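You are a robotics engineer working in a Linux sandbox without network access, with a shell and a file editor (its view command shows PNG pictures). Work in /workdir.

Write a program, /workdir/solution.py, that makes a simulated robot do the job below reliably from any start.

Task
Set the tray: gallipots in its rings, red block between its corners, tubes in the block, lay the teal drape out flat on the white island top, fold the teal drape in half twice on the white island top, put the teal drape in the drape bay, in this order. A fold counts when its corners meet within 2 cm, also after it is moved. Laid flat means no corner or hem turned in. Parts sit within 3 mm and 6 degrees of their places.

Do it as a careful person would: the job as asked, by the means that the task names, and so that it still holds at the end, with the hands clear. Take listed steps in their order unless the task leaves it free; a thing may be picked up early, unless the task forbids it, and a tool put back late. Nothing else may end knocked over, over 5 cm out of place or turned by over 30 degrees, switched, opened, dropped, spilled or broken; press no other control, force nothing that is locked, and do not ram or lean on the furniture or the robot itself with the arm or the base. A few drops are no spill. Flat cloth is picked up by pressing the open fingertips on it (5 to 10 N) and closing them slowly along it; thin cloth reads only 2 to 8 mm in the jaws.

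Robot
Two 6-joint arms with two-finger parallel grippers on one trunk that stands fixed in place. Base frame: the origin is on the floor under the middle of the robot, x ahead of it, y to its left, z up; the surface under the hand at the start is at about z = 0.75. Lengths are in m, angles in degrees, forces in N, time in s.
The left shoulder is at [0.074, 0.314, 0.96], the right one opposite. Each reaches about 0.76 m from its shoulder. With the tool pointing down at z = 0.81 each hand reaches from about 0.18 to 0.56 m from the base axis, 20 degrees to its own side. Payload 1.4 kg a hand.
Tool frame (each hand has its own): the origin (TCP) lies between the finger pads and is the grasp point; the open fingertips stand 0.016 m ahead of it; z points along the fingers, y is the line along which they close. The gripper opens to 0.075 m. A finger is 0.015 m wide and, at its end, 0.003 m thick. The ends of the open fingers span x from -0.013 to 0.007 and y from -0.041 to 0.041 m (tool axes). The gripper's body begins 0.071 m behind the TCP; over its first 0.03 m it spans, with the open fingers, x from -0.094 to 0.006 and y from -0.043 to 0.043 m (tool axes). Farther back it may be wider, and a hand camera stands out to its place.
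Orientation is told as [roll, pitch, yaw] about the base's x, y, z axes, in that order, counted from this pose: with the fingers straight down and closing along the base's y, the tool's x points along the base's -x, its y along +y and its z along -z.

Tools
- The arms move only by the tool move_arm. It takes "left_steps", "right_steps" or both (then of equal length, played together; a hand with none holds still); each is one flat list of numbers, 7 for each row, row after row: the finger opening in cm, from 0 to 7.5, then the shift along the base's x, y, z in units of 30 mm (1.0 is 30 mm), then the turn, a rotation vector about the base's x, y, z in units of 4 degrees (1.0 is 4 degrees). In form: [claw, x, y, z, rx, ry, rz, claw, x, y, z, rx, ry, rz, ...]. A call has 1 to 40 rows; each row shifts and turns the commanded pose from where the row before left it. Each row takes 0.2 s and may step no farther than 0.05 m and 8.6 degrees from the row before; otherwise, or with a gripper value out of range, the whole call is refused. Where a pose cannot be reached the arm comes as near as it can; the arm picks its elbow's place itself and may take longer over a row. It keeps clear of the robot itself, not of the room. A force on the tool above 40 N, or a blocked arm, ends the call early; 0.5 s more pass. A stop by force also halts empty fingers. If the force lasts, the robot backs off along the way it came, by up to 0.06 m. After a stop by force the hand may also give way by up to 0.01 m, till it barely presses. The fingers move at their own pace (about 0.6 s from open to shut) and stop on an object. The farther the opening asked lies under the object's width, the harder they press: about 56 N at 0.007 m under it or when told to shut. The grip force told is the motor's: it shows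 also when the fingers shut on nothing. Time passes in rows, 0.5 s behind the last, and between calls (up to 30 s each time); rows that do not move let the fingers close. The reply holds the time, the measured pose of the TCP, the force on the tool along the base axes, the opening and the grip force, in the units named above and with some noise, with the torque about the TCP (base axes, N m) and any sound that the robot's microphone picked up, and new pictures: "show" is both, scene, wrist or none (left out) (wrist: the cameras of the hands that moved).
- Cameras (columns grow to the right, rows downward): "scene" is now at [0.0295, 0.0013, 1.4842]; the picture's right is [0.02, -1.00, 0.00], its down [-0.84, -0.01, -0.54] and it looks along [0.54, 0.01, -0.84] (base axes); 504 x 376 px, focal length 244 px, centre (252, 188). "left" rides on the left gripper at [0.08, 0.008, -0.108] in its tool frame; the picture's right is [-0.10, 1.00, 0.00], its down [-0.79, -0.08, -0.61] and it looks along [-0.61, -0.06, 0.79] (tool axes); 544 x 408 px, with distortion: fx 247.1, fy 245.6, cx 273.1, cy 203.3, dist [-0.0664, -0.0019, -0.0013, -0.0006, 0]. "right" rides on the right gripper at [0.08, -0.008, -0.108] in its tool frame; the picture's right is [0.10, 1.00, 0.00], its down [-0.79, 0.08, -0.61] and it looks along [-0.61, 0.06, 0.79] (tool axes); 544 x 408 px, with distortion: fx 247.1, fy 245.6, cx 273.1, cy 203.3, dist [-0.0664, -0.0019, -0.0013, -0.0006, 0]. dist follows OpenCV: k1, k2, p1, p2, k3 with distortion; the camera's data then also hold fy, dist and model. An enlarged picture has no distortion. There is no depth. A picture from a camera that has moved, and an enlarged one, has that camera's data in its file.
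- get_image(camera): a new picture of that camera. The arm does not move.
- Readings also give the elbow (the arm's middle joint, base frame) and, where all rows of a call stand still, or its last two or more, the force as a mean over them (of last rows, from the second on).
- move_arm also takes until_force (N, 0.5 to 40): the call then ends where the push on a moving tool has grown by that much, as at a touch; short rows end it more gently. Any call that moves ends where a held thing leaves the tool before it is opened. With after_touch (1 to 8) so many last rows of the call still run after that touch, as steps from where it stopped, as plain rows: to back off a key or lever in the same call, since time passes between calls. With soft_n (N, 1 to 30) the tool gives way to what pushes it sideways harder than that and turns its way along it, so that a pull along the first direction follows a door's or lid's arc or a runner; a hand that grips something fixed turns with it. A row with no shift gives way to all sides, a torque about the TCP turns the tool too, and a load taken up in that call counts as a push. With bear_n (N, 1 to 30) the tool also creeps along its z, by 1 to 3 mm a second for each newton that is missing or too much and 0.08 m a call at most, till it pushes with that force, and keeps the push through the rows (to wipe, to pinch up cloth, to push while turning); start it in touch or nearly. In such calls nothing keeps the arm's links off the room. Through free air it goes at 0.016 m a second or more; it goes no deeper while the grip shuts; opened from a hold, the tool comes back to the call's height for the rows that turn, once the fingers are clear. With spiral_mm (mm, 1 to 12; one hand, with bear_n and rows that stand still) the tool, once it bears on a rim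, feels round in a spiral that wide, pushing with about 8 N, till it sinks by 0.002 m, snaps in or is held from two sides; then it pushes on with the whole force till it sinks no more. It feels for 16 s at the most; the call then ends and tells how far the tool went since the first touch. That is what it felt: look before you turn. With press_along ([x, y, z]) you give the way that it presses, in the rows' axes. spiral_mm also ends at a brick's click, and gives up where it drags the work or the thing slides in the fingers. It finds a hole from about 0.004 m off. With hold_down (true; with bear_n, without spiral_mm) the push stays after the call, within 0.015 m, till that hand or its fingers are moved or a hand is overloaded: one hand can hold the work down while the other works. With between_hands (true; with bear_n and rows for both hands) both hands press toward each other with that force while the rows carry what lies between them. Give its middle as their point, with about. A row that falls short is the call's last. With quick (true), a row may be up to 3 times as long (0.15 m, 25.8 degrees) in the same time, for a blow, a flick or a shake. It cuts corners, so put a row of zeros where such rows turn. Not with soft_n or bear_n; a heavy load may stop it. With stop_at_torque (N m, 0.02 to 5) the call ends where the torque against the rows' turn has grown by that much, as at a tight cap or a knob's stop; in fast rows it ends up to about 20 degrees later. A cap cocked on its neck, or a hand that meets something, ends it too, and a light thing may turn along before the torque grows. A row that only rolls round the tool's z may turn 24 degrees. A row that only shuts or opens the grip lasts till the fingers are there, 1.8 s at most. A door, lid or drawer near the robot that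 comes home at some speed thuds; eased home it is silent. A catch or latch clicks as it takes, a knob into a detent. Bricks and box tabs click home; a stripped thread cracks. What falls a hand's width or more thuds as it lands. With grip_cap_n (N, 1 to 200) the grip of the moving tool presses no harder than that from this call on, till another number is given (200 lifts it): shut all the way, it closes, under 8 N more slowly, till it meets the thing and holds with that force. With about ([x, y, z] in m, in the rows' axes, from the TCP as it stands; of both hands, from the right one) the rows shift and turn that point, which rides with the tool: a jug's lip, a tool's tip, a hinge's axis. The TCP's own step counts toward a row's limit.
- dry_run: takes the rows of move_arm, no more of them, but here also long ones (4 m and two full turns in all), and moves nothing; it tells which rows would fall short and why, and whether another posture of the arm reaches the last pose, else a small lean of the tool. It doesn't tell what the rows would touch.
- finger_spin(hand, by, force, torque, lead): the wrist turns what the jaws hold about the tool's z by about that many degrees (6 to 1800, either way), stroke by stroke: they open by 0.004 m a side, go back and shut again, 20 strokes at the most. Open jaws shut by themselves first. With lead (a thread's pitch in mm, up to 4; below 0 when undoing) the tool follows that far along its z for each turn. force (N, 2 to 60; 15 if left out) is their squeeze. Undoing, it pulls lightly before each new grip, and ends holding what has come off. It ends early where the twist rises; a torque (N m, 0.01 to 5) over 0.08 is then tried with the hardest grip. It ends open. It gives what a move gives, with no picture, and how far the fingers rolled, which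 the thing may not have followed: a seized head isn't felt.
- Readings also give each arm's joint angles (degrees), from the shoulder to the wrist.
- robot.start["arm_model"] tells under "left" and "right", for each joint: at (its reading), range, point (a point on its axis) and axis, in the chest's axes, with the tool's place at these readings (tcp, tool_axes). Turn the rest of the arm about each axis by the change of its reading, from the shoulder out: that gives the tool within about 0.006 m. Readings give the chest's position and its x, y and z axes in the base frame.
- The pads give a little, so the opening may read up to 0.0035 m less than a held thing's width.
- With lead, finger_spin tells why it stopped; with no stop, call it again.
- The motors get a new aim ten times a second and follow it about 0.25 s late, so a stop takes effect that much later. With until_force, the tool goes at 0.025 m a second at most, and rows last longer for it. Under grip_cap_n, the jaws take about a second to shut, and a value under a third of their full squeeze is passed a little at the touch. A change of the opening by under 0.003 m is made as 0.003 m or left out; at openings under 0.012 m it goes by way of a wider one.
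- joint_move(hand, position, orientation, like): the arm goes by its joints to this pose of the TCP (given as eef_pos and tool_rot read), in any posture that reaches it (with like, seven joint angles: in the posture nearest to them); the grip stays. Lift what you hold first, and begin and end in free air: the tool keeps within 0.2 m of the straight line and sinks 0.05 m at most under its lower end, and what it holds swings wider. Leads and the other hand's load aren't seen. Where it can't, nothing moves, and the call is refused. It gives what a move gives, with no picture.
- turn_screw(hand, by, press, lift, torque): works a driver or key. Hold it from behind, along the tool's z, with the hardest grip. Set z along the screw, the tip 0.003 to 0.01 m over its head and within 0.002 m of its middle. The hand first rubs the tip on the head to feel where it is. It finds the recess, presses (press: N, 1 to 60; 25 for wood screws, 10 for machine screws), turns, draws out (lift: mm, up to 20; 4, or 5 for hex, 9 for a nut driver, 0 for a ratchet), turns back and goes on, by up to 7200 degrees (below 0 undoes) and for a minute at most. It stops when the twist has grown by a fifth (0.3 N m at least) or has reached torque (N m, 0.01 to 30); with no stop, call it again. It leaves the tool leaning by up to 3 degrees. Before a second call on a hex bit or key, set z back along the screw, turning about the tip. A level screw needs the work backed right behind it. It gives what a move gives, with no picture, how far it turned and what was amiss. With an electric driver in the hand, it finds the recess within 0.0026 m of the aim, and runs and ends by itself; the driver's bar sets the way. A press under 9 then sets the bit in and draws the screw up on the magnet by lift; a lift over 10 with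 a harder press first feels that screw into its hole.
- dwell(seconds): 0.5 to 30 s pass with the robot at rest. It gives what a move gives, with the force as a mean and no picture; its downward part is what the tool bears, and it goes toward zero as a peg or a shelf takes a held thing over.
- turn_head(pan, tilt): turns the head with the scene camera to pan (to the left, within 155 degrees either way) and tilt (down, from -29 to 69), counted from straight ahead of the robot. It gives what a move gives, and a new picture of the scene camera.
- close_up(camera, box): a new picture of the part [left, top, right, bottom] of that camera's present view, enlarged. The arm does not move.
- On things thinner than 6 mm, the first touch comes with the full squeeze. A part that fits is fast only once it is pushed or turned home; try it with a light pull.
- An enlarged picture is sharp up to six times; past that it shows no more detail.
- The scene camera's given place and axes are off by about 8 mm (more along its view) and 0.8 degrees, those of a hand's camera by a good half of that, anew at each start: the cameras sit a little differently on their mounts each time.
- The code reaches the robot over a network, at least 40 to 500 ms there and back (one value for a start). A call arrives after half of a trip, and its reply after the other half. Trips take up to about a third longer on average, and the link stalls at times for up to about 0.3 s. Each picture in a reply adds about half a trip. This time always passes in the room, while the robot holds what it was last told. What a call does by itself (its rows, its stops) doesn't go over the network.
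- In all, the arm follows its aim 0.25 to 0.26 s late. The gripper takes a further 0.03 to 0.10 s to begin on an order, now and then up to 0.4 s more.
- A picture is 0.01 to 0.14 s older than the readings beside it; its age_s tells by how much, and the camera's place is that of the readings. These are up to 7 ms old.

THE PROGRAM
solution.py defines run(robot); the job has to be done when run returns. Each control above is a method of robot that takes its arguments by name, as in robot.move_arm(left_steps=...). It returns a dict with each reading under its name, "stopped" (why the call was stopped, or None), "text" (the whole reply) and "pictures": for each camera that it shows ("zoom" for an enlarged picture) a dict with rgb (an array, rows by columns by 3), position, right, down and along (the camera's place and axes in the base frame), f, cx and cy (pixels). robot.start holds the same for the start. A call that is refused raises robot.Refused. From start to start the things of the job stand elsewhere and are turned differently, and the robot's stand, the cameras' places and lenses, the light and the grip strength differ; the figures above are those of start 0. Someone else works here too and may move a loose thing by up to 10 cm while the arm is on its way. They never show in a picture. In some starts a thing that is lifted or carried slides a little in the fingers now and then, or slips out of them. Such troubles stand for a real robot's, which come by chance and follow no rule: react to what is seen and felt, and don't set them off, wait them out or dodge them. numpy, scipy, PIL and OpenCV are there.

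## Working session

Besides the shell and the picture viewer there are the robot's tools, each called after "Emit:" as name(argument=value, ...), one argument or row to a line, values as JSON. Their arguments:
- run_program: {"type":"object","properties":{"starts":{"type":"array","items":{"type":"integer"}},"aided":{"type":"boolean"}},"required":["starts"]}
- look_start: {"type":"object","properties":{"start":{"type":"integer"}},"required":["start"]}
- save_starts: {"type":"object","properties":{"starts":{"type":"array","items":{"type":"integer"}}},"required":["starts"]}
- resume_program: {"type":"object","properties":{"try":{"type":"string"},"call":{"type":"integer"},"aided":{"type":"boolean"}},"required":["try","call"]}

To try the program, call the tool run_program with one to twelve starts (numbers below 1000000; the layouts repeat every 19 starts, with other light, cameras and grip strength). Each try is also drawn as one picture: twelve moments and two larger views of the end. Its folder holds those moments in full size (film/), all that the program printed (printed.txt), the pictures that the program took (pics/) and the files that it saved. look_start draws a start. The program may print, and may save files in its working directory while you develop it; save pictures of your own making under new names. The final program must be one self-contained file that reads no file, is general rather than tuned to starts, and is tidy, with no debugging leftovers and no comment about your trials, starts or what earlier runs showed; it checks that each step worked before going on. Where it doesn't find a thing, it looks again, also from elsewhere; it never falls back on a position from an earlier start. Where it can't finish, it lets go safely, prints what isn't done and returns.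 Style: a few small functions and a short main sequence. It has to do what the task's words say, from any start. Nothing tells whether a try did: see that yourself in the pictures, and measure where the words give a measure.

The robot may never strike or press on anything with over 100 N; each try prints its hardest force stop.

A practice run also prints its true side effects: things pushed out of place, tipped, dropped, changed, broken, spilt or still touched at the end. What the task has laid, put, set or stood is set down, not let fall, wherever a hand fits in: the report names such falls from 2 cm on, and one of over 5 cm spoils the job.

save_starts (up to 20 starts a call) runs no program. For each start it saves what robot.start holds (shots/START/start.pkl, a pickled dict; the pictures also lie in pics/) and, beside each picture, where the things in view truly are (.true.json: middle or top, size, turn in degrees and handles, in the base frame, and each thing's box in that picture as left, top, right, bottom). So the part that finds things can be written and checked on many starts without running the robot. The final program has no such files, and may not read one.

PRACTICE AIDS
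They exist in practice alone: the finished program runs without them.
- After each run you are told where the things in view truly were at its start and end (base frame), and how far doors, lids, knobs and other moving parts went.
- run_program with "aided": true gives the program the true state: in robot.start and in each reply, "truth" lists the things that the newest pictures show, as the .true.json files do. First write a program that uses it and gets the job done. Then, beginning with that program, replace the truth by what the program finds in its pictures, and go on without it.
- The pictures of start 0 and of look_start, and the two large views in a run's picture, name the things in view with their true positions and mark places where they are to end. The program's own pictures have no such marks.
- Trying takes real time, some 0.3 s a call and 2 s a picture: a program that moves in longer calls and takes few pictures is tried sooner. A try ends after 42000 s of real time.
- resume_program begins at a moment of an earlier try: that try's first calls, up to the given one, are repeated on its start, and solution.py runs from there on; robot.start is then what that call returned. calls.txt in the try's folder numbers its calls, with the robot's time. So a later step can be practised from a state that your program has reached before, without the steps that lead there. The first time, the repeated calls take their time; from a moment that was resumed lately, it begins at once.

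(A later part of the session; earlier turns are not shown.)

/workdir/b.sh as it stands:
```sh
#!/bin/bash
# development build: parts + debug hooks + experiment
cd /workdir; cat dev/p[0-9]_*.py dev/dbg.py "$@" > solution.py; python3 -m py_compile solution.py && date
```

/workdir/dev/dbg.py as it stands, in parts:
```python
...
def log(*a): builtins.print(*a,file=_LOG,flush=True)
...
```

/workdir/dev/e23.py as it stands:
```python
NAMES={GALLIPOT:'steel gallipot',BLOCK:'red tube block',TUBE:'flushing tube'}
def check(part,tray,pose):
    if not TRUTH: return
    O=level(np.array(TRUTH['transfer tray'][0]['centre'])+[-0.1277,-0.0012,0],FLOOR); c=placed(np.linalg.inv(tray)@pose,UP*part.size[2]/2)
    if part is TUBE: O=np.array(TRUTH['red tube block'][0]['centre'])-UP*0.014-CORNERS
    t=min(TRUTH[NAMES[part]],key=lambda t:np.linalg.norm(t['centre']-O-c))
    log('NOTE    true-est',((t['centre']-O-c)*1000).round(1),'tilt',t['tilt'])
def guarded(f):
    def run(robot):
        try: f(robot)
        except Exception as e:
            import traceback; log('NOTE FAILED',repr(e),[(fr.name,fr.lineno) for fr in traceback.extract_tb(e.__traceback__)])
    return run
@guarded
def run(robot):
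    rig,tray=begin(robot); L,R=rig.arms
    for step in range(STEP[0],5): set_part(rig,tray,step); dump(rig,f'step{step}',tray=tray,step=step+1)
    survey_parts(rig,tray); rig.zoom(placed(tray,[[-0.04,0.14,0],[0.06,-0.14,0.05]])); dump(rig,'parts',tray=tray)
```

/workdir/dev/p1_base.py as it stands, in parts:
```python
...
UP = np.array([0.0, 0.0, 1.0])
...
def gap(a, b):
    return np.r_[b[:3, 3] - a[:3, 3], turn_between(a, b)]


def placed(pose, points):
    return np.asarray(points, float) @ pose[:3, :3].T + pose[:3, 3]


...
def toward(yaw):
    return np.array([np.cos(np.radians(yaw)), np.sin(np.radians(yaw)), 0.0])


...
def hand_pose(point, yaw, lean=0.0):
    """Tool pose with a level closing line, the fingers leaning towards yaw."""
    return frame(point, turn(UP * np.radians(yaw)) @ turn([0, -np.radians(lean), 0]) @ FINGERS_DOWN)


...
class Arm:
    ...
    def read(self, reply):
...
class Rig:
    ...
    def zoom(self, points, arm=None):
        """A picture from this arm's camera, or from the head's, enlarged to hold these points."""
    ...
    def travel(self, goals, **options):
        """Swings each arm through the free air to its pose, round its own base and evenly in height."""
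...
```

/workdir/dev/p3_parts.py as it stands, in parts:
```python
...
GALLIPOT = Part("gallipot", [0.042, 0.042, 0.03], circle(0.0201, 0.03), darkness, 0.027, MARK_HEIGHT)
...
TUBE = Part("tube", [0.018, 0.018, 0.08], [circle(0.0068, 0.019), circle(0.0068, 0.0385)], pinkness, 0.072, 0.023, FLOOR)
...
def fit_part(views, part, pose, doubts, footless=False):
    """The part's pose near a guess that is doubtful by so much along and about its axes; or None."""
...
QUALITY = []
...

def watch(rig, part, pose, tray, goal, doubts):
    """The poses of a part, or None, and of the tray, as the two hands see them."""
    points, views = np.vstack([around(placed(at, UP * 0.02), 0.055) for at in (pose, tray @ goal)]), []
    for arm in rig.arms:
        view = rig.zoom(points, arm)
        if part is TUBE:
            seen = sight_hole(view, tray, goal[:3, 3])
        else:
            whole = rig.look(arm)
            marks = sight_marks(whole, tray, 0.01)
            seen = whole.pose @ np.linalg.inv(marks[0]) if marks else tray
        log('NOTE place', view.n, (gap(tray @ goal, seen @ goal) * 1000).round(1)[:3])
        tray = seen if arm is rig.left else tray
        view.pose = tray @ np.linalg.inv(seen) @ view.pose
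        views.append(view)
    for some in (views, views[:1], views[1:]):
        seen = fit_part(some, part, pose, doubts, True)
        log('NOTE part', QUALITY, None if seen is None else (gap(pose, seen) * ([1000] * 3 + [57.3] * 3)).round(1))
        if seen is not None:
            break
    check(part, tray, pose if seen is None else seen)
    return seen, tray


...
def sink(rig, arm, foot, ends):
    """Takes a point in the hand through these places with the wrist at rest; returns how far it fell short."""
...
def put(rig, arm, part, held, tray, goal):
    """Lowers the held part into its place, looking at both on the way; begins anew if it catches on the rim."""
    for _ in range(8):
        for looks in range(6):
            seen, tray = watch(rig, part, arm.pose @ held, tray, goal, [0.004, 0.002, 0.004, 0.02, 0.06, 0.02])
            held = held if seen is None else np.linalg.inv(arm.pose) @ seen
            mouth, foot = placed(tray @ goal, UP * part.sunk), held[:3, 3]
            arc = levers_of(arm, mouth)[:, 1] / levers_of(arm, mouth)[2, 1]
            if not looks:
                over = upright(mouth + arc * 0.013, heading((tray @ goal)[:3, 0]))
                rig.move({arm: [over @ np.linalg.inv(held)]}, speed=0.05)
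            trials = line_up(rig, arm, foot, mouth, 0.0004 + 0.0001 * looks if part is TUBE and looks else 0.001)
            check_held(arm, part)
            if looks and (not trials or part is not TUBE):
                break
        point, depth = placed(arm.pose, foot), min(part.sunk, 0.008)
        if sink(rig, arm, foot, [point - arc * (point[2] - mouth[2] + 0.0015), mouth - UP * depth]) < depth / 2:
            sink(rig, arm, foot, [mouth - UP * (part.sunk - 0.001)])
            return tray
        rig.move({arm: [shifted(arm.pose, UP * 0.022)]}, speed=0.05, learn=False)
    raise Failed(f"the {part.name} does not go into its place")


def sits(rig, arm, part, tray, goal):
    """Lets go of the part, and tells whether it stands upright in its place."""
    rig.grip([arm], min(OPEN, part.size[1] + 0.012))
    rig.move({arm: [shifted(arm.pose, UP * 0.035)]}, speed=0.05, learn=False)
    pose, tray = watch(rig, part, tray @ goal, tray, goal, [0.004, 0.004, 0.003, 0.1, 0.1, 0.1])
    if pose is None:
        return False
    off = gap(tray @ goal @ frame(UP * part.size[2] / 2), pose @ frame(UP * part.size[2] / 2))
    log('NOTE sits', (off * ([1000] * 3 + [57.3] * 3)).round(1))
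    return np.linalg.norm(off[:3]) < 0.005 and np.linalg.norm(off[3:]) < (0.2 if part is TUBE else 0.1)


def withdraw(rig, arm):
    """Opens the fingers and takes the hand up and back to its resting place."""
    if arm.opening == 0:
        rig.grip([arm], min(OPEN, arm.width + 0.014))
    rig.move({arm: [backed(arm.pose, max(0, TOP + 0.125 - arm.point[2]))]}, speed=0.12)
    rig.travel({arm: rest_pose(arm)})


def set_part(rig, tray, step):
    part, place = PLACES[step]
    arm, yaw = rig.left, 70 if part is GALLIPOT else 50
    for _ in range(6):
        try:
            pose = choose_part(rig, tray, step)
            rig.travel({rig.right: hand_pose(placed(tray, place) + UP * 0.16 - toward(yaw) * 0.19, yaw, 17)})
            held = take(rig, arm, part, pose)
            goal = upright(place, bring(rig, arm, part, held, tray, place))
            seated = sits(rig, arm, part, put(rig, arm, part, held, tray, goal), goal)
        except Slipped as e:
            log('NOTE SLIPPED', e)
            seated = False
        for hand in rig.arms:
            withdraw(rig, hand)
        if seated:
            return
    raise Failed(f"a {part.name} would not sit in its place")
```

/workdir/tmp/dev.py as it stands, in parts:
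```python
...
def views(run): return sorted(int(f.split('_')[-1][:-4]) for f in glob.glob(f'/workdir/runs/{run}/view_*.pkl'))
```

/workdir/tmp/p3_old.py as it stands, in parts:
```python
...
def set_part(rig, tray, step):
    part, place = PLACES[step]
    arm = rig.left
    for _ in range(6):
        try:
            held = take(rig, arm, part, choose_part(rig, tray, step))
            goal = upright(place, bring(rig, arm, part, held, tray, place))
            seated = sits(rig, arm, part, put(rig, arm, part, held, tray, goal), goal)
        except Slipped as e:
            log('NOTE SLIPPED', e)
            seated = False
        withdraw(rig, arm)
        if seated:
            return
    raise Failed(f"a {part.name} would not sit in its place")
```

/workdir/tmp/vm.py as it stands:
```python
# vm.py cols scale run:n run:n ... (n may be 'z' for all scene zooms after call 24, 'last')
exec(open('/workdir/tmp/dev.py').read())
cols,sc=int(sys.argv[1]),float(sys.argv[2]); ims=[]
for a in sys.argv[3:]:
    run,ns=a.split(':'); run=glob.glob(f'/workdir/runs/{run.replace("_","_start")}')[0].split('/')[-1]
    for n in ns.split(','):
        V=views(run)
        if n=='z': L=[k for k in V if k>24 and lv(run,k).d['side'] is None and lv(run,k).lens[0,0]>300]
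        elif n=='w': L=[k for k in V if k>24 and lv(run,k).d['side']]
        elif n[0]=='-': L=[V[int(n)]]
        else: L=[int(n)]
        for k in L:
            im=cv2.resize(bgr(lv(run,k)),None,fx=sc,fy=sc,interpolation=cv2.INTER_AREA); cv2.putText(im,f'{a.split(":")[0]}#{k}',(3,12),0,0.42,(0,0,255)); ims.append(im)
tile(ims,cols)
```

```bash
cd /workdir
python3 - <<'EOF'
s=open('dev/p3_parts.py').read()
s=s.replace('''def watch(rig, part, pose, tray, goal, doubts):
    """The poses of a part, or None, and of the tray, as the two hands see them."""''','''def watch(rig, part, pose, tray, goal, doubts, footless):
    """The poses of a part, or None, and of the tray, as the left hand sees them; both hands look at a tube."""''')
s=s.replace("    for arm in rig.arms:\n        view = rig.zoom(points, arm)","    for arm in rig.arms if part is TUBE else [rig.left]:\n        view = rig.zoom(points, arm)")
s=s.replace('''    for some in (views, views[:1], views[1:]):
        seen = fit_part(some, part, pose, doubts, True)
        log('NOTE part', QUALITY, None if seen is None else (gap(pose, seen) * ([1000] * 3 + [57.3] * 3)).round(1))
        if seen is not None:
            break
''','''    seen = fit_part(views, part, pose, doubts, footless)
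    if seen is None and part is TUBE:
        seen = fit_part(views[1:], part, pose, doubts, footless)
    log('NOTE part', QUALITY, None if seen is None else (gap(pose, seen) * ([1000] * 3 + [57.3] * 3)).round(1))
''')
s=s.replace("[0.004, 0.002, 0.004, 0.02, 0.06, 0.02])","[0.004, 0.002, 0.004, 0.02, 0.05, 0.02], part is TUBE)")
s=s.replace("[0.004, 0.004, 0.003, 0.1, 0.1, 0.1])","[0.004, 0.004, 0.0002, 0.1, 0.1, 0.1], True)")
s=s.replace("< 0.005 and np.linalg.norm(off[3:])","< 0.004 and np.linalg.norm(off[3:])")
s=s.replace("    arm, yaw = rig.left, 70 if part is GALLIPOT else 50\n","    arm = rig.left\n")
s=s.replace("            rig.travel({rig.right: hand_pose(placed(tray, place) + UP * 0.16 - toward(yaw) * 0.19, yaw, 17)})","            if part is TUBE:\n                rig.travel({rig.right: hand_pose(placed(tray, place) + UP * 0.16 - toward(50) * 0.19, 50, 17)})")
s=s.replace("        for hand in rig.arms:\n            withdraw(rig, hand)","        for hand in rig.arms if part is TUBE else [arm]:\n            withdraw(rig, hand)")
open('dev/p3_parts.py','w').write(s)
EOF
./b.sh dev/d0.py dev/e23.py; cat dev/e21.py dev/e22.py; python3 tmp/vm.py 4 0.75 056_14:79,82,87,67
```

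```text
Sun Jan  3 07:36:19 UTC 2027
def run(robot):
    k=layout(robot)
    if k in (14,10,3,2): P.update(reach=0.03,slack=0.01)
    rig,tray=begin(robot); set_tubes(rig,tray); four=((1,2),(0,2),(3,2))
    try:
        spread(rig,tray); smooth(rig); report(rig,'flat',tray)
        fold1(rig,tray); report(rig,'fold1',tray); pairs(rig,'landed')
        turn_strip(rig,tray); report(rig,'turned',tray); pairs(rig,'turned')
        fold2(rig,tray); report(rig,'fold2',tray); pairs(rig,'packet',four)
        turn_packet(rig,tray); report(rig,'twisted',tray); pairs(rig,'twisted',four)
        stow(rig,tray); report(rig,'bay',tray); pairs(rig,'bay',four)
    except Failed as e:
        import traceback; log('NOTE FAILED',e,[fr.name for fr in traceback.extract_tb(e.__traceback__)]); snap(rig)
SETS=[(5,5,10,.032),(7,7,10,.032),(5,5,20,.032),(10,3,12,.036),(9,9,10,.032),(3,14,12,.032),(6,6,20,.042),(4.5,4.5,10,.042)]
def trial(rig,name,hem,inward,side,prm,pair):
    t0,t1,force,bite=prm; arm=rig.right; opening=bite+BESIDE; arm.opening=opening
    hold=Hold(arm,hem,np.zeros(3),0,inward,side)
    tip=level(hem+inward*0.01,TOP); over=tip+UP*0.06
    rig.travel({arm:hold.pose(over,*hold.ease([tip+UP*0.01,over],3,rig.hull_beside(arm)))})
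    view=rig.look(arm); c0=corners()
    for _ in range(3):
        view.refresh(); pts=teal_outline(view); seen=sight_hem(pts,hem,inward)
        if seen is None: log('NOTE T',name,'unseen'); return
        hem=level(seen,TOP); tip=hem+inward*(bite-opening/2)+UP*0.002
        lean,_=hold.ease([tip,tip+inward*opening/2],t0,rig.hull_beside(arm),[t0],force)
        lower=rig.press(arm,hold.pose(tip,lean,t0),force)
        if abs(lower)<0.004: break
    tilt=np.degrees(np.arcsin(arm.pose[:3,2]@inward))
    inner=level(hold.tip+inward*opening/2,TOP)
    widths=np.r_[np.arange(opening-0.004,0.0115,-0.004),0]
    poses=[hold.pose(inner-inward*max(w,0.003)/2+UP*0.002,lean,t) for w,t in zip(widths,np.linspace(t0,t1,len(widths)))]
    if rig.play({arm:arm.aims(poses,-force*UP)},{arm:widths}): rig.grip([arm],0)
    rig.move({arm:[shifted(poses[-1],UP*0.012),shifted(poses[-1],UP*0.04+inward*0.015)]},speed=0.06,learn=False)
    view=rig.look(arm); c=corners(); w=arm.width
    left=view.sample(teal_mask(view).astype(np.float32),level(hem+inward*0.008,CLOTH)[None,None])[0,0]
    log('NOTE T',name,SETS.index(prm),'tilt',round(tilt,1),'lean',lean,'w',w,'left',round(float(left),1),'z',[int(1000*(c[i][2]-TOP)) for i in pair],'e0',((c0[pair[0]]-c0[pair[1]])@inward*1000).round() if pair else '','n',view.n)
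    rig.move({arm:[shifted(poses[-1],UP*0.004)]},speed=0.06,learn=False)
    ws=[0.012,0.026,0.04]
    rig.play({arm:arm.aims([shifted(poses[-1],UP*0.005-inward*x/2) for x in ws],np.zeros(3))},{arm:ws})
    rig.move({arm:[shifted(arm.pose,UP*0.07)]},speed=0.1,learn=False)
def run(robot):
    rig,tray=begin(robot); set_tubes(rig,tray)
    k=int(np.argmin([abs(robot.start['time']-t) for t in TIMES]))
    X,Y=toward(0),toward(90)
    for j in range(8):
        try:
            rig.travel({rig.right:rest_pose(rig.right)}) if j in (0,) else None
            c=corners(rig); u=unit(level(c[3]-c[2],0)); v=np.cross(u,UP)
            name,hem,inward,side,pair=[('ADside',c[3]-v*0.018,-u,1,(0,3)),('BCside',c[2]-v*0.018,u,-1,(1,2)),
               ('mid',(c[2]+c[3])/2,-v,1,()),('Lside',c[3]-v*0.11,-u,1,()),('Rside',c[2]-v*0.11,u,-1,()),
               ('q1',c[3]-u*0.095,-v,1,()),('q3',c[2]+u*0.095,-v,1,()),('ADhem',c[3]-u*0.018,-v,1,(0,3))][j]
            trial(rig,name,level(hem,TOP),inward,side,SETS[(j+k)%8],pair)
        except Failed as e:
            log('NOTE T FAILED',j,e)
    snap(rig)
```

View /workdir/tmp/m.png

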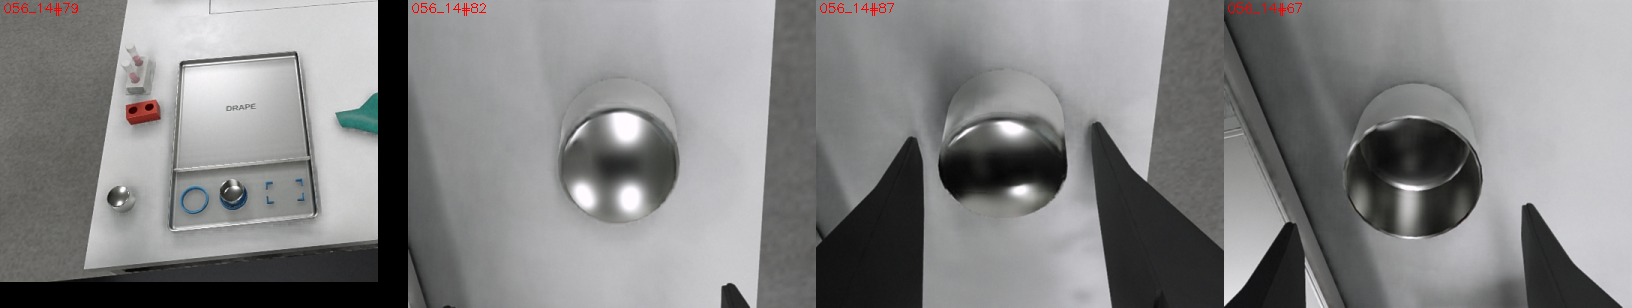

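```bash
cd /workdir && ls dev && wc -l dev/p*.py dev/d0.py dev/y0.py dev/e2*.py dev/dbg.py && cat b.sh r.sh && cat dev/p1_base.py
```

```text
c0.py
c1.py
c2.py
c3.py
c4.py
c5.py
c6.py
c7.py
d0.py
dbg.py
e1.py
e10.py
e11.py
e12.py
e13.py
e14.py
e15.py
e16.py
e17.py
e18.py
e19.py
e2.py
e20.py
e21.py
e22.py
e23.py
e24.py
e3.py
e4.py
e5.py
e6.py
e7.py
e8.py
e9.py
lib0.py
p1_base.py
p2_calib.py
p3_parts.py
p4_drape_sight.py
p5_drape.py
y0.py
z0.py
z1.py
  450 dev/p1_base.py
  250 dev/p2_calib.py
  398 dev/p3_parts.py
   90 dev/p4_drape_sight.py
  294 dev/p5_drape.py
   47 dev/d0.py
  106 dev/y0.py
   27 dev/e2.py
   25 dev/e20.py
   13 dev/e21.py
   42 dev/e22.py
   18 dev/e23.py
   18 dev/e24.py
   72 dev/dbg.py
 1850 total
#!/bin/bash
# development build: parts + debug hooks + experiment
cd /workdir; cat dev/p[0-9]_*.py dev/dbg.py "$@" > solution.py; python3 -m py_compile solution.py && date
#!/bin/bash
# resume build: r.sh RUN1,RUN2 DUMPNAME files...
cd /workdir; python3 - "$1" "$2" <<'PY'
import sys,base64,pickle
L=[]
for r in sys.argv[1].split(','):
    b=open(f'runs/{r}/{sys.argv[2]}.pkl','rb').read(); L.append(base64.b64encode(b)); print(r,'resume at call',pickle.loads(b)['n'])
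open('tmp/state.py','w').write(f'STATE={L!r}\n')
PY
shift; shift; ./b.sh tmp/state.py "$@"
"""Sets the transfer tray, then spreads the teal drape, folds it twice and lays it in its bay."""
import cv2
import numpy as np
from scipy.optimize import least_squares
from scipy.spatial.transform import Rotation

TOP = 0.75                     # height of the island top
FLOOR = TOP + 0.004            # height of the tray's floor
UP = np.array([0.0, 0.0, 1.0])
FINGERS_DOWN = np.diag([-1.0, 1.0, -1.0])
OPEN = 0.075


class Failed(Exception):
    """A step did not work, and trying again has not helped."""


class Slipped(Failed):
    """A thing has left its place or the fingers; the step can begin again."""


# ---------------------------------------------------------------- geometry

def turn(vector):
    return cv2.Rodrigues(np.asarray(vector, float))[0]


def turn_between(a, b):
    return Rotation.from_matrix(b[:3, :3] @ a[:3, :3].T).as_rotvec()


def frame(origin, axes=np.eye(3)):
    pose = np.eye(4)
    pose[:3, :3], pose[:3, 3] = axes, origin
    return pose


def shifted(pose, shift, spin=(0, 0, 0)):
    """The pose moved, and turned about its own origin, in base axes."""
    return frame(pose[:3, 3] + shift, turn(spin) @ pose[:3, :3])


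def gap(a, b):
    return np.r_[b[:3, 3] - a[:3, 3], turn_between(a, b)]


def placed(pose, points):
    return np.asarray(points, float) @ pose[:3, :3].T + pose[:3, 3]


def level(xy, z):
    return np.array([xy[0], xy[1], z])


def unit(vector):
    return vector / np.linalg.norm(vector, axis=-1, keepdims=True)


def heading(vector):
    return np.degrees(np.arctan2(vector[1], vector[0]))


def toward(yaw):
    return np.array([np.cos(np.radians(yaw)), np.sin(np.radians(yaw)), 0.0])


def wrapped(angle, period=360):
    return (angle + period / 2) % period - period / 2


def hand_pose(point, yaw, lean=0.0):
    """Tool pose with a level closing line, the fingers leaning towards yaw."""
    return frame(point, turn(UP * np.radians(yaw)) @ turn([0, -np.radians(lean), 0]) @ FINGERS_DOWN)


class View:
    """A picture with its camera: `told` is the camera's pose as read, `pose` the corrected one."""

    def __init__(self, picture, correct, cast):
        axes = np.stack([picture["right"], picture["down"], picture["along"]], axis=1)
        self.told = frame(picture["position"], Rotation.from_matrix(axes).as_matrix())
        self.correct = correct
        self.refresh()
        self.lens = np.array([[picture["f"], 0, picture["cx"] - 0.5],
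                              [0, picture.get("fy", picture["f"]), picture["cy"] - 0.5], [0, 0, 1]])
        self.dist = np.array(picture.get("dist", np.zeros(5)), float)
        self.rgb = (picture["rgb"] / cast).astype(np.float32)
        self.size = np.array(self.rgb.shape[1::-1])

    def refresh(self):
        self.pose = self.correct(self.told)

    @property
    def origin(self):
        return self.pose[:3, 3]

    def project(self, points):
        local = placed(np.linalg.inv(self.pose), points)
        flat = local[..., :2] / np.maximum(local[..., 2:], 1e-3)
        x, y = np.moveaxis(np.clip(flat, -1.6, 1.6), -1, 0)
        k1, k2, p1, p2, k3 = self.dist
        r2 = x * x + y * y
        k = 1 + r2 * (k1 + r2 * (k2 + r2 * k3))
        bent = [x * k + 2 * p1 * x * y + p2 * (r2 + 2 * x * x), y * k + 2 * p2 * x * y + p1 * (r2 + 2 * y * y)]
        return np.stack(bent, axis=-1) * self.lens.diagonal()[:2] + self.lens[:2, 2]

    def local_rays(self, pixels):
        pixels = np.asarray(pixels, float).reshape(-1, 1, 2)
        if not len(pixels):
            return np.zeros((0, 3))
        flat = cv2.undistortPointsIter(pixels, self.lens, self.dist, None, None, (3, 20, 1e-6))[:, 0]
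        return np.c_[flat, np.ones(len(flat))]

    def rays(self, pixels):
        return self.local_rays(pixels) @ self.pose[:3, :3].T

    def on_level(self, pixels, z):
        return meet_level(self.origin, self.rays(pixels), z)

    def shows(self, pixels, margin=3):
        return np.all((pixels > margin) & (pixels < self.size - 1 - margin), axis=-1)

    def sample(self, image, points):
        return sample(image, self.project(points))


def meet_level(origin, rays, z):
    return origin + rays * ((z - origin[2]) / np.minimum(rays[:, 2], -1e-6))[:, None]


def sample(image, pixels):
    """Image values at fractional pixels, which come as rows by columns by 2."""
    pixels = pixels.astype(np.float32)
    return cv2.remap(image, pixels[..., 0], pixels[..., 1], cv2.INTER_LINEAR, borderMode=cv2.BORDER_REPLICATE)


def colour_cast(rgb):
    """A camera's colour cast, judged from the lighter ones of the pixels that are nearly grey."""
    some = rgb[::4, ::4].reshape(-1, 3).astype(float)
    some = some[(some.max(1) < 250) & (some.min(1) > 0.55 * some.max(1)) & (some.min(1) > 50)]
    if len(some) < 200:
        return np.ones(3)
    some = some[some[:, 0] >= np.median(some[:, 0])]
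    return np.median(some / some.mean(1, keepdims=True), axis=0)


# ---------------------------------------------------------------- arms

JOINTS = [0, 1, 3, 4, 5, 6]                                    # the third reading is no joint
FRICTION = np.radians([0.2, 0.55, 0.45, 0.45, 0.4, 0.35])      # how far a moving joint trails its aim
STIFFNESS = np.array([80.0, 80, 80, 20, 10, 10])               # N m / rad
SAG = 0.00015                                                  # m / N by which the arm bends unread
ELBOW_BENT = np.radians(27)
STAND = np.array([0.176, 0.44, 0.858])                          # the arms keep out of this box round the robot
HAND_BALLS = np.array([[0.08, 0, -0.108, 0.026], [0.03, 0, -0.14, 0.015],          # camera and its rod
                       [-0.044, 0.018, -0.112, 0.046], [-0.044, -0.018, -0.112, 0.046],
                       [-0.01, 0.042, -0.09, 0.018], [-0.01, -0.042, -0.09, 0.018], [-0.03, 0, -0.06, 0.035]])
LINK_RADII = (0.06, 0.045, 0.04, 0.04)
NO_BALLS = np.zeros((0, 4))


class Arm:
    """Kinematics of one arm, with the errors of its joint readings and of its camera's mount."""

    def __init__(self, side, start):
        model, chest = start["arm_model"][side], np.array(start["chest position"])
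        self.side = side
        self.zero = np.radians(model["at"])[JOINTS]
        self.limits = np.radians(model["range"])[JOINTS] + np.radians([4, -4])
        self.limits[2, 0] = ELBOW_BENT
        self.points = np.array(model["point"])[JOINTS] + chest
        self.axes = unit(np.array(model["axis"])[JOINTS])
        self.tool = frame(model["tcp"] + chest, Rotation.from_matrix(np.transpose(model["tool_axes"])).as_matrix())
        self.offsets, self.mount = np.zeros(6), np.zeros(6)
        self.lead = np.array([-FRICTION, FRICTION])   # aim minus angle, turning down and up
        self.way = np.zeros(6)
        self.obstacles = NO_BALLS
        self.read(start)
        self.aim, self.opening = self.angles, OPEN

    def read(self, reply):
        axes = Rotation.from_euler("xyz", reply[self.side + "_tool_rot"], degrees=True).as_matrix()
        told = frame(reply[self.side + "_eef_pos"], axes @ FINGERS_DOWN)
        self.angles = np.radians(reply[self.side + "_joint angles"])[JOINTS]
        pose, jacobian = self.forward(self.angles)
        weight = np.array([1, 1, 1, 0.1, 0.1, 0.1])
        self.angles = self.angles + damped_solve(jacobian * weight[:, None], gap(pose, told) * weight, 0.05)
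        self.told = told
        self.width = reply[self.side + "_width"]
        self.force = np.array(reply[self.side + "_contact_force"])

    def chain(self, angles):
        """The joints' points and axes, and the tool's pose, at these joint angles."""
        chain, points, axes = np.eye(4), [], []
        for point, axis, angle in zip(self.points, self.axes, angles - self.zero):
            points.append(placed(chain, point))
            axes.append(chain[:3, :3] @ axis)
            spin = turn(axis * angle)
            chain = chain @ frame(point - spin @ point, spin)
        return np.array(points), np.array(axes), chain @ self.tool

    def forward(self, angles):
        """Tool pose and Jacobian at these joint angles."""
        points, axes, pose = self.chain(angles)
        return pose, np.vstack([np.cross(axes, pose[:3, 3] - points).T, axes.T])

    def hull(self, angles):
        """Balls, as x, y, z and radius, that cover the hand and then the arm."""
        points, _, pose = self.chain(angles)
        links = [np.c_[np.linspace(a, b, 7), np.full(7, radius)]
                 for a, b, radius in zip(points[1:], points[2:], LINK_RADII)]
        return np.vstack([np.c_[placed(pose, HAND_BALLS[:, :3]), HAND_BALLS[:, 3]], *links])

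    def solve(self, pose, angles=None):
        """Joint readings that put the tool at this true pose, and whether they reach it."""
        if angles is None:
            swing = np.radians(self.bearing(pose[:3, 3])) * self.axes[0, 2]
            angles = np.r_[swing, np.radians([25, 95, 50, 90, 0])]
        weight, miss = np.array([1, 1, 1, 0.2, 0.2, 0.2]), 0
        for _ in range(30):
            now, jacobian = self.forward(angles + self.offsets)
            error = gap(now, pose) * weight
            if np.linalg.norm(error) < 5e-5 or abs(miss - np.linalg.norm(error)) < 0.01 * miss:
                break
            miss = np.linalg.norm(error)
            step = damped_solve(jacobian * weight[:, None], error, 0.01)
            angles = np.clip(angles + step * min(1, 0.4 / np.abs(step).max()), *self.limits.T)
        return angles, np.linalg.norm(error) < 1e-3

    def strain(self, pose, other=NO_BALLS, force=0):
        """How awkward a pose is: infinite where it is out of reach or the hand has no room."""
        angles, found = self.solve(pose)
        if not found or np.any(np.abs(angles[:, None] - self.limits) < 0.05) or self.room(angles, force) < 0:
            return np.inf
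        crowding = max(0, 0.045 - ball_gap(self.hull(angles + self.offsets), other))
        return max(0, 50 - np.degrees(angles[2])) + 1500 * crowding

    def reaches(self, *poses):
        return all(self.strain(pose) < np.inf for pose in poses)

    def room(self, angles, force=0):
        """The hand's distance from the robot's stand, from the island and from what stands on it."""
        aim = angles + self.yielding(angles, -UP * force) if force else angles
        told, true = self.hull(aim)[:len(HAND_BALLS)], self.hull(angles + self.offsets)
        stand = (np.abs(told[:, :3]) - told[:, 3:] - STAND).max(1).min()
        return min(stand, (true[:, 2] - true[:, 3]).min() - TOP - 0.006, ball_gap(true, self.obstacles))

    def yielding(self, angles, push):
        """How far the joints' aims have to lie beyond their angles for the tool to push so."""
        return self.forward(angles)[1][:3].T @ push / STIFFNESS

    def bearing(self, point):
        return heading(point - self.points[0])

    def true_tool(self, angles, told, offsets):
        return self.forward(angles + offsets)[0] @ np.linalg.inv(self.forward(angles)[0]) @ told

    @property
    def pose(self):
        return self.true_tool(self.angles, self.told, self.offsets)

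    @property
    def point(self):
        return self.pose[:3, 3]

    def correct_by(self, shift):
        """Takes it that the tool truly lies shifted by so much from where it was thought to be."""
        self.offsets = self.offsets + damped_solve(self.forward(self.angles)[1], np.r_[shift, 0, 0, 0], 0.02)

    def camera_correction(self):
        """A function from the camera's told pose to its true one, for the present posture."""
        angles, told = self.angles, self.told

        def correct(camera, errors=None):
            errors = np.r_[self.offsets, self.mount] if errors is None else errors
            on_tool = shifted(np.linalg.inv(told) @ camera, errors[6:9], errors[9:])
            return self.true_tool(angles, told, errors[:6]) @ on_tool
        return correct

    def aims(self, poses, push):
        """Joint aims that follow the poses, leading friction and pushing with the given force."""
        angles, aims = self.angles, []
        for pose in poses:
            before, angles = angles, self.solve(pose, angles)[0]
            if np.linalg.norm(self.forward(angles + self.offsets)[0][:3, 3] - pose[:3, 3]) > 0.01:
                raise Failed(f"a place is out of the {self.side} arm's reach")
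            self.way = np.clip(self.way + (angles - before) / np.radians(0.06), -1, 1)
            lead = (self.lead[0] * (1 - self.way) + self.lead[1] * (1 + self.way)) / 2
            aims.append(angles + lead + self.yielding(angles, push))
        self.goal = angles
        return aims

    def learn_lead(self):
        self.aim = self.angles + np.clip(self.aim - self.angles, -0.035, 0.035)
        short = np.clip(self.goal - self.angles, -0.01, 0.01) * 0.6
        self.lead += np.outer([1, 0], short * (self.way < -0.5)) + np.outer([0, 1], short * (self.way > 0.5))
        self.lead = np.clip(self.lead, np.array([-3 * FRICTION, -FRICTION]), np.array([FRICTION, 3 * FRICTION]))

    def row(self, aim, opening):
        step = gap(self.forward(self.aim)[0], self.forward(aim)[0])
        self.aim = aim
        return [opening * 100, *(step[:3] / 0.03), *(np.degrees(step[3:]) / 4)]


def ball_gap(some, others):
    gaps = np.linalg.norm(some[:, None, :3] - others[:, :3], axis=2) - some[:, 3:] - others[:, 3]
    return gaps.min(initial=1.0)


def damped_solve(matrix, wanted, damping):
    return matrix.T @ np.linalg.solve(matrix @ matrix.T + damping ** 2 * np.eye(len(wanted)), wanted)


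def steps_needed(a, b, shift, degrees):
    step = gap(a, b)
    return max(1, int(np.ceil(max(np.linalg.norm(step[:3]) / shift, np.degrees(np.linalg.norm(step[3:])) / degrees))))


class Rig:
    """The robot: moves its arms along true poses and takes pictures with corrected cameras."""

    def __init__(self, robot):
        self.robot = robot
        self.left, self.right = self.arms = [Arm(side, robot.start) for side in ("left", "right")]
        self.head_errors = np.zeros(6)
        self.casts = {camera: colour_cast(picture["rgb"]) for camera, picture in robot.start["pictures"].items()}
        self.scene = self.view(robot.start["pictures"]["scene"])
        self.eyes = {arm: (self.view(robot.start["pictures"][arm.side], arm), arm.pose) for arm in self.arms}

    def other(self, arm):
        return self.right if arm is self.left else self.left

    def hull_beside(self, arm):
        other = self.other(arm)
        return other.hull(other.angles + other.offsets)

    def view(self, picture, arm=None):
        if arm:
            return View(picture, arm.camera_correction(), self.casts[arm.side])
        return View(picture, self.correct_head, self.casts["scene"])

    def correct_head(self, camera, errors=None):
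        errors = self.head_errors if errors is None else errors
        return camera @ frame(errors[:3], turn(errors[3:]))

    def call(self, tool, **arguments):
        reply = getattr(self.robot, tool)(**arguments)
        for arm in self.arms:
            if arm.side + "_eef_pos" in reply:
                arm.read(reply)
        return reply

    def look(self, arm=None):
        """A whole picture from this arm's camera, or from the head's."""
        camera = arm.side if arm else "scene"
        view = self.view(self.call("get_image", camera=camera)["pictures"][camera], arm)
        if not arm:
            self.scene = view
        return view

    def zoom(self, points, arm=None):
        """A picture from this arm's camera, or from the head's, enlarged to hold these points."""
        whole = self.scene
        if arm:
            whole, hand = self.eyes[arm]
            points = placed(hand @ np.linalg.inv(arm.pose), points)
        pixels, size = whole.project(points), whole.size
        half = size / 2 * np.clip((np.ptp(pixels, axis=0) / size).max(), 1 / 6, 1)
        middle = np.clip((pixels.min(0) + pixels.max(0)) / 2, half, size - half)
        box = [int(round(edge)) for edge in (*(middle - half), *(middle + half))]
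        return self.view(self.call("close_up", camera=arm.side if arm else "scene", box=box)["pictures"]["zoom"], arm)

    def play(self, aims, openings=None, **options):
        """Sends the arms through joint aims; returns why they were stopped, or None."""
        if self.clearance(aims) < 0.008:
            raise Failed("the arms would get in each other's way")
        rows = {arm: [] for arm in aims}
        for index in range(len(next(iter(aims.values())))):
            ends = {arm: (arm.aim, aims[arm][index]) for arm in aims}
            parts = max(steps_needed(arm.forward(a)[0], arm.forward(b)[0], 0.047, 8) for arm, (a, b) in ends.items())
            for arm, (a, b) in ends.items():
                opening = openings[arm][index] if openings else arm.opening
                rows[arm] += [arm.row(a + (b - a) * (part + 1) / parts, opening) for part in range(parts)]
                arm.opening = opening
        for first in range(0, len(next(iter(rows.values()))), 40):
            steps = {arm.side + "_steps": np.ravel(rows[arm][first:first + 40]).tolist() for arm in aims}
            reply = self.call("move_arm", **steps, **options)
            halted = [arm for arm in aims if reply["stopped"] or f"{arm.side} hand out of reach" in reply["text"]]
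            for arm in halted:
                arm.aim, arm.way = arm.angles, np.zeros(6)
            if halted:
                return reply["stopped"] or "out of reach"
        return None

    def clearance(self, aims):
        """How near the arms come to each other on their way through these joint aims."""
        count = len(next(iter(aims.values())))
        hulls = [[arm.hull(angles + arm.offsets) for angles in aims.get(arm, [arm.angles] * count)] for arm in self.arms]
        return min(map(ball_gap, *hulls))

    def move(self, paths, speed=0.18, push=(0, 0, 0), learn=True, **options):
        """Takes each arm in straight lines through its poses, all in step."""
        last, poses = {arm: arm.pose for arm in paths}, {arm: [] for arm in paths}
        for index in range(len(next(iter(paths.values())))):
            count = max(steps_needed(last[arm], paths[arm][index], speed * 0.2, 7.5) for arm in paths)
            for arm in paths:
                step = gap(last[arm], paths[arm][index])
                poses[arm] += [shifted(last[arm], step[:3] * part, step[3:] * part)
                               for part in np.arange(1, count + 1) / count]
                last[arm] = paths[arm][index]
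        stopped = self.play({arm: arm.aims(poses[arm], np.array(push)) for arm in paths}, **options)
        if learn and not stopped and not np.any(push):
            for arm in paths:
                arm.learn_lead()
        return stopped

    def travel(self, goals, **options):
        """Swings each arm through the free air to its pose, round its own base and evenly in height."""
        if not all(arm.solve(pose)[1] for arm, pose in goals.items()):
            raise Failed("a place is out of reach")
        ends = {arm: (arm.angles, arm.solve(pose)[0]) for arm, pose in goals.items()}
        count = max(max(steps_needed(arm.pose, goals[arm], 0.033, 5.5), int(np.abs(b - a).max() / 0.11))
                    for arm, (a, b) in ends.items())
        paths = {arm: [arm.forward(angles + arm.offsets)[0] for angles in np.linspace(a, b, count + 1)[1:]]
                 for arm, (a, b) in ends.items()}
        for arm, path in paths.items():
            for pose, z in zip(path, np.linspace(arm.point[2], path[-1][2, 3], count + 1)[1:]):
                pose[2, 3] = z
        return self.move(paths, speed=0.23, **options)

    def settle(self, poses, within=0.001, tries=4):
        """Repeats a move until friction leaves the tools no farther off than that."""
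        for _ in range(tries):
            off = {arm: [pose] for arm, pose in poses.items() if np.linalg.norm(pose[:3, 3] - arm.point) > within}
            if not off or self.move(off):
                break

    def press(self, arm, pose, force):
        """Presses on a surface that is expected at this pose; returns how much lower it was felt."""
        self.move({arm: [shifted(pose, UP * 0.012)]}, speed=0.1)
        stages = [(0.009, 0), (0.006, 0), (0.003, 0), (0, 0), (0, 1 / 3), (0, 2 / 3), (0, 1)]
        self.play({arm: [arm.aims([shifted(pose, UP * z)], -UP * force * part)[0] for z, part in stages]})
        lower = pose[2, 3] - arm.point[2] - force * SAG
        arm.correct_by(UP * lower)
        return lower

    def grip(self, arms, opening, steps=1, **options):
        openings = {arm: np.linspace(arm.opening, opening, steps + 1)[1:] for arm in arms}
        return self.play({arm: [arm.aim] * steps for arm in arms}, openings, **options)
```

```bash
cd /workdir && cat dev/p4_drape_sight.py
```

```text
# ---------------------------------------------------------------- seeing the drape

CLOTH = TOP + 0.002                # height of the drape's hems
DRAPE = np.array([0.412, 0.353])    # its length and width


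def teal_mask(view):
    """The drape's pixels, with those that its sheen makes pale."""
    red, green, blue = colours(view)
    hue, strength = (blue < 1.12 * green) & (blue > red), (green - red - 4) / (green + red + 1)
    _, labels = cv2.connectedComponents((hue & (strength > 0.075)).astype(np.uint8))
    sure = np.bincount(labels[hue & (strength > 0.22)], minlength=labels.max() + 1)
    return (sure > np.maximum(20, 0.02 * np.bincount(labels.ravel())))[labels] & (labels > 0)


def teal_outline(view, z=CLOTH):
    """Points along the drape's outline, where it shows against something light."""
    mask = teal_mask(view)
    if mask.sum() < 100:
        return np.zeros((0, 3))
    pixels = outline(view, mask, view.rgb[..., 0])
    lightest = cv2.dilate(colours(view)[0], np.ones((7, 7)))[tuple(np.round(pixels).astype(int).T[::-1])]
    return view.on_level(pixels[lightest > 1.3 * np.median(view.rgb[..., 0][mask]) + 15], z)


def flat_points(points):
    return np.asarray(points, np.float32)[:, :2].copy()


def survey_drape(rig):
    """The drape's outline in an enlarged picture from the head."""
    for view in head_views(rig):
        patches = [view.on_level(pixels_of(blob), CLOTH) for blob in blobs(teal_mask(view), 300)]
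        patch = next((patch for patch in patches if np.linalg.norm(patch.mean(0)[:2]) < 0.85), None)
        if patch is not None and view.shows(view.project(patch)).all():
            hull = cv2.convexHull(flat_points(patch))
            points = teal_outline(rig.zoom(np.vstack([patch + [0.03, 0.03, 0], patch - [0.03, 0.03, 0]])))
            points = points[[cv2.pointPolygonTest(hull, point, True) > -0.015 for point in flat_points(points)]]
            if len(points) > 100:
                return points
    raise Failed("the drape was not found")


def near_hem(points):
    """The left and right ends of the widest side that faces the robot and is about straight."""
    hull = cv2.approxPolyDP(cv2.convexHull(flat_points(points)), 0.005, True)[:, 0]
    hull = np.c_[hull, np.full(len(hull), CLOTH)]
    sides = [(a, b) for a in hull for b in hull
             if a[1] > b[1] and ((a - hull) @ np.cross(unit(a - b), UP)).max() < 0.022]
    return max(sides, key=lambda side: side[0][1] - side[1][1])


def four_corners(points):
    """The corners of an outline: near left, near right, far right and far left."""
    yaw = wrapped(cv2.minAreaRect(flat_points(points))[2], 90)
    return np.array([points[(points @ toward(yaw + angle)).argmax()] for angle in (135, 225, 315, 45)])


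def side_lengths(corners):
    return np.linalg.norm(corners - np.roll(corners, -1, axis=0), axis=1)


def sight_corner(points, guess, along, inward, doubt):
    """The corner of an outline, near the guess, from which its sides run these two ways; or None."""
    near = points[np.linalg.norm((points - guess)[:, :2], axis=1) < doubt + 0.015]
    if not len(near):
        return None
    corner = near[(near @ (along + inward)).argmin()]
    sides = [(np.abs((points - corner) @ a - 0.017) < 0.013) & (np.abs((points - corner) @ b) < 0.015)
             for a, b in ((along, inward), (inward, along))]
    found = np.linalg.norm((corner - guess)[:2]) < doubt and min(side.sum() for side in sides) >= 3
    return corner if found else None


def sight_hem(points, guess, inward):
    """The point of an outline that lies straight in or out from the guess; or None."""
    depth, aside = (points - guess) @ inward, (points - guess) @ np.cross(UP, inward)
    depth = depth[(np.abs(aside) < 0.025) & (np.abs(depth) < 0.03)]
    return guess + inward * np.median(depth) if len(depth) >= 6 else None


def lies_flat(points):
    """Whether an outline is that of the whole drape, with no corner or hem turned in."""
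    corners = four_corners(points)
    shortfall = DRAPE[[1, 0, 1, 0]] - side_lengths(corners)
    polygon = flat_points(corners)
    astray = np.percentile([abs(cv2.pointPolygonTest(polygon, point, True)) for point in flat_points(points)], 99)
    return np.abs(shortfall).max() < 0.02 and astray < 0.018
```

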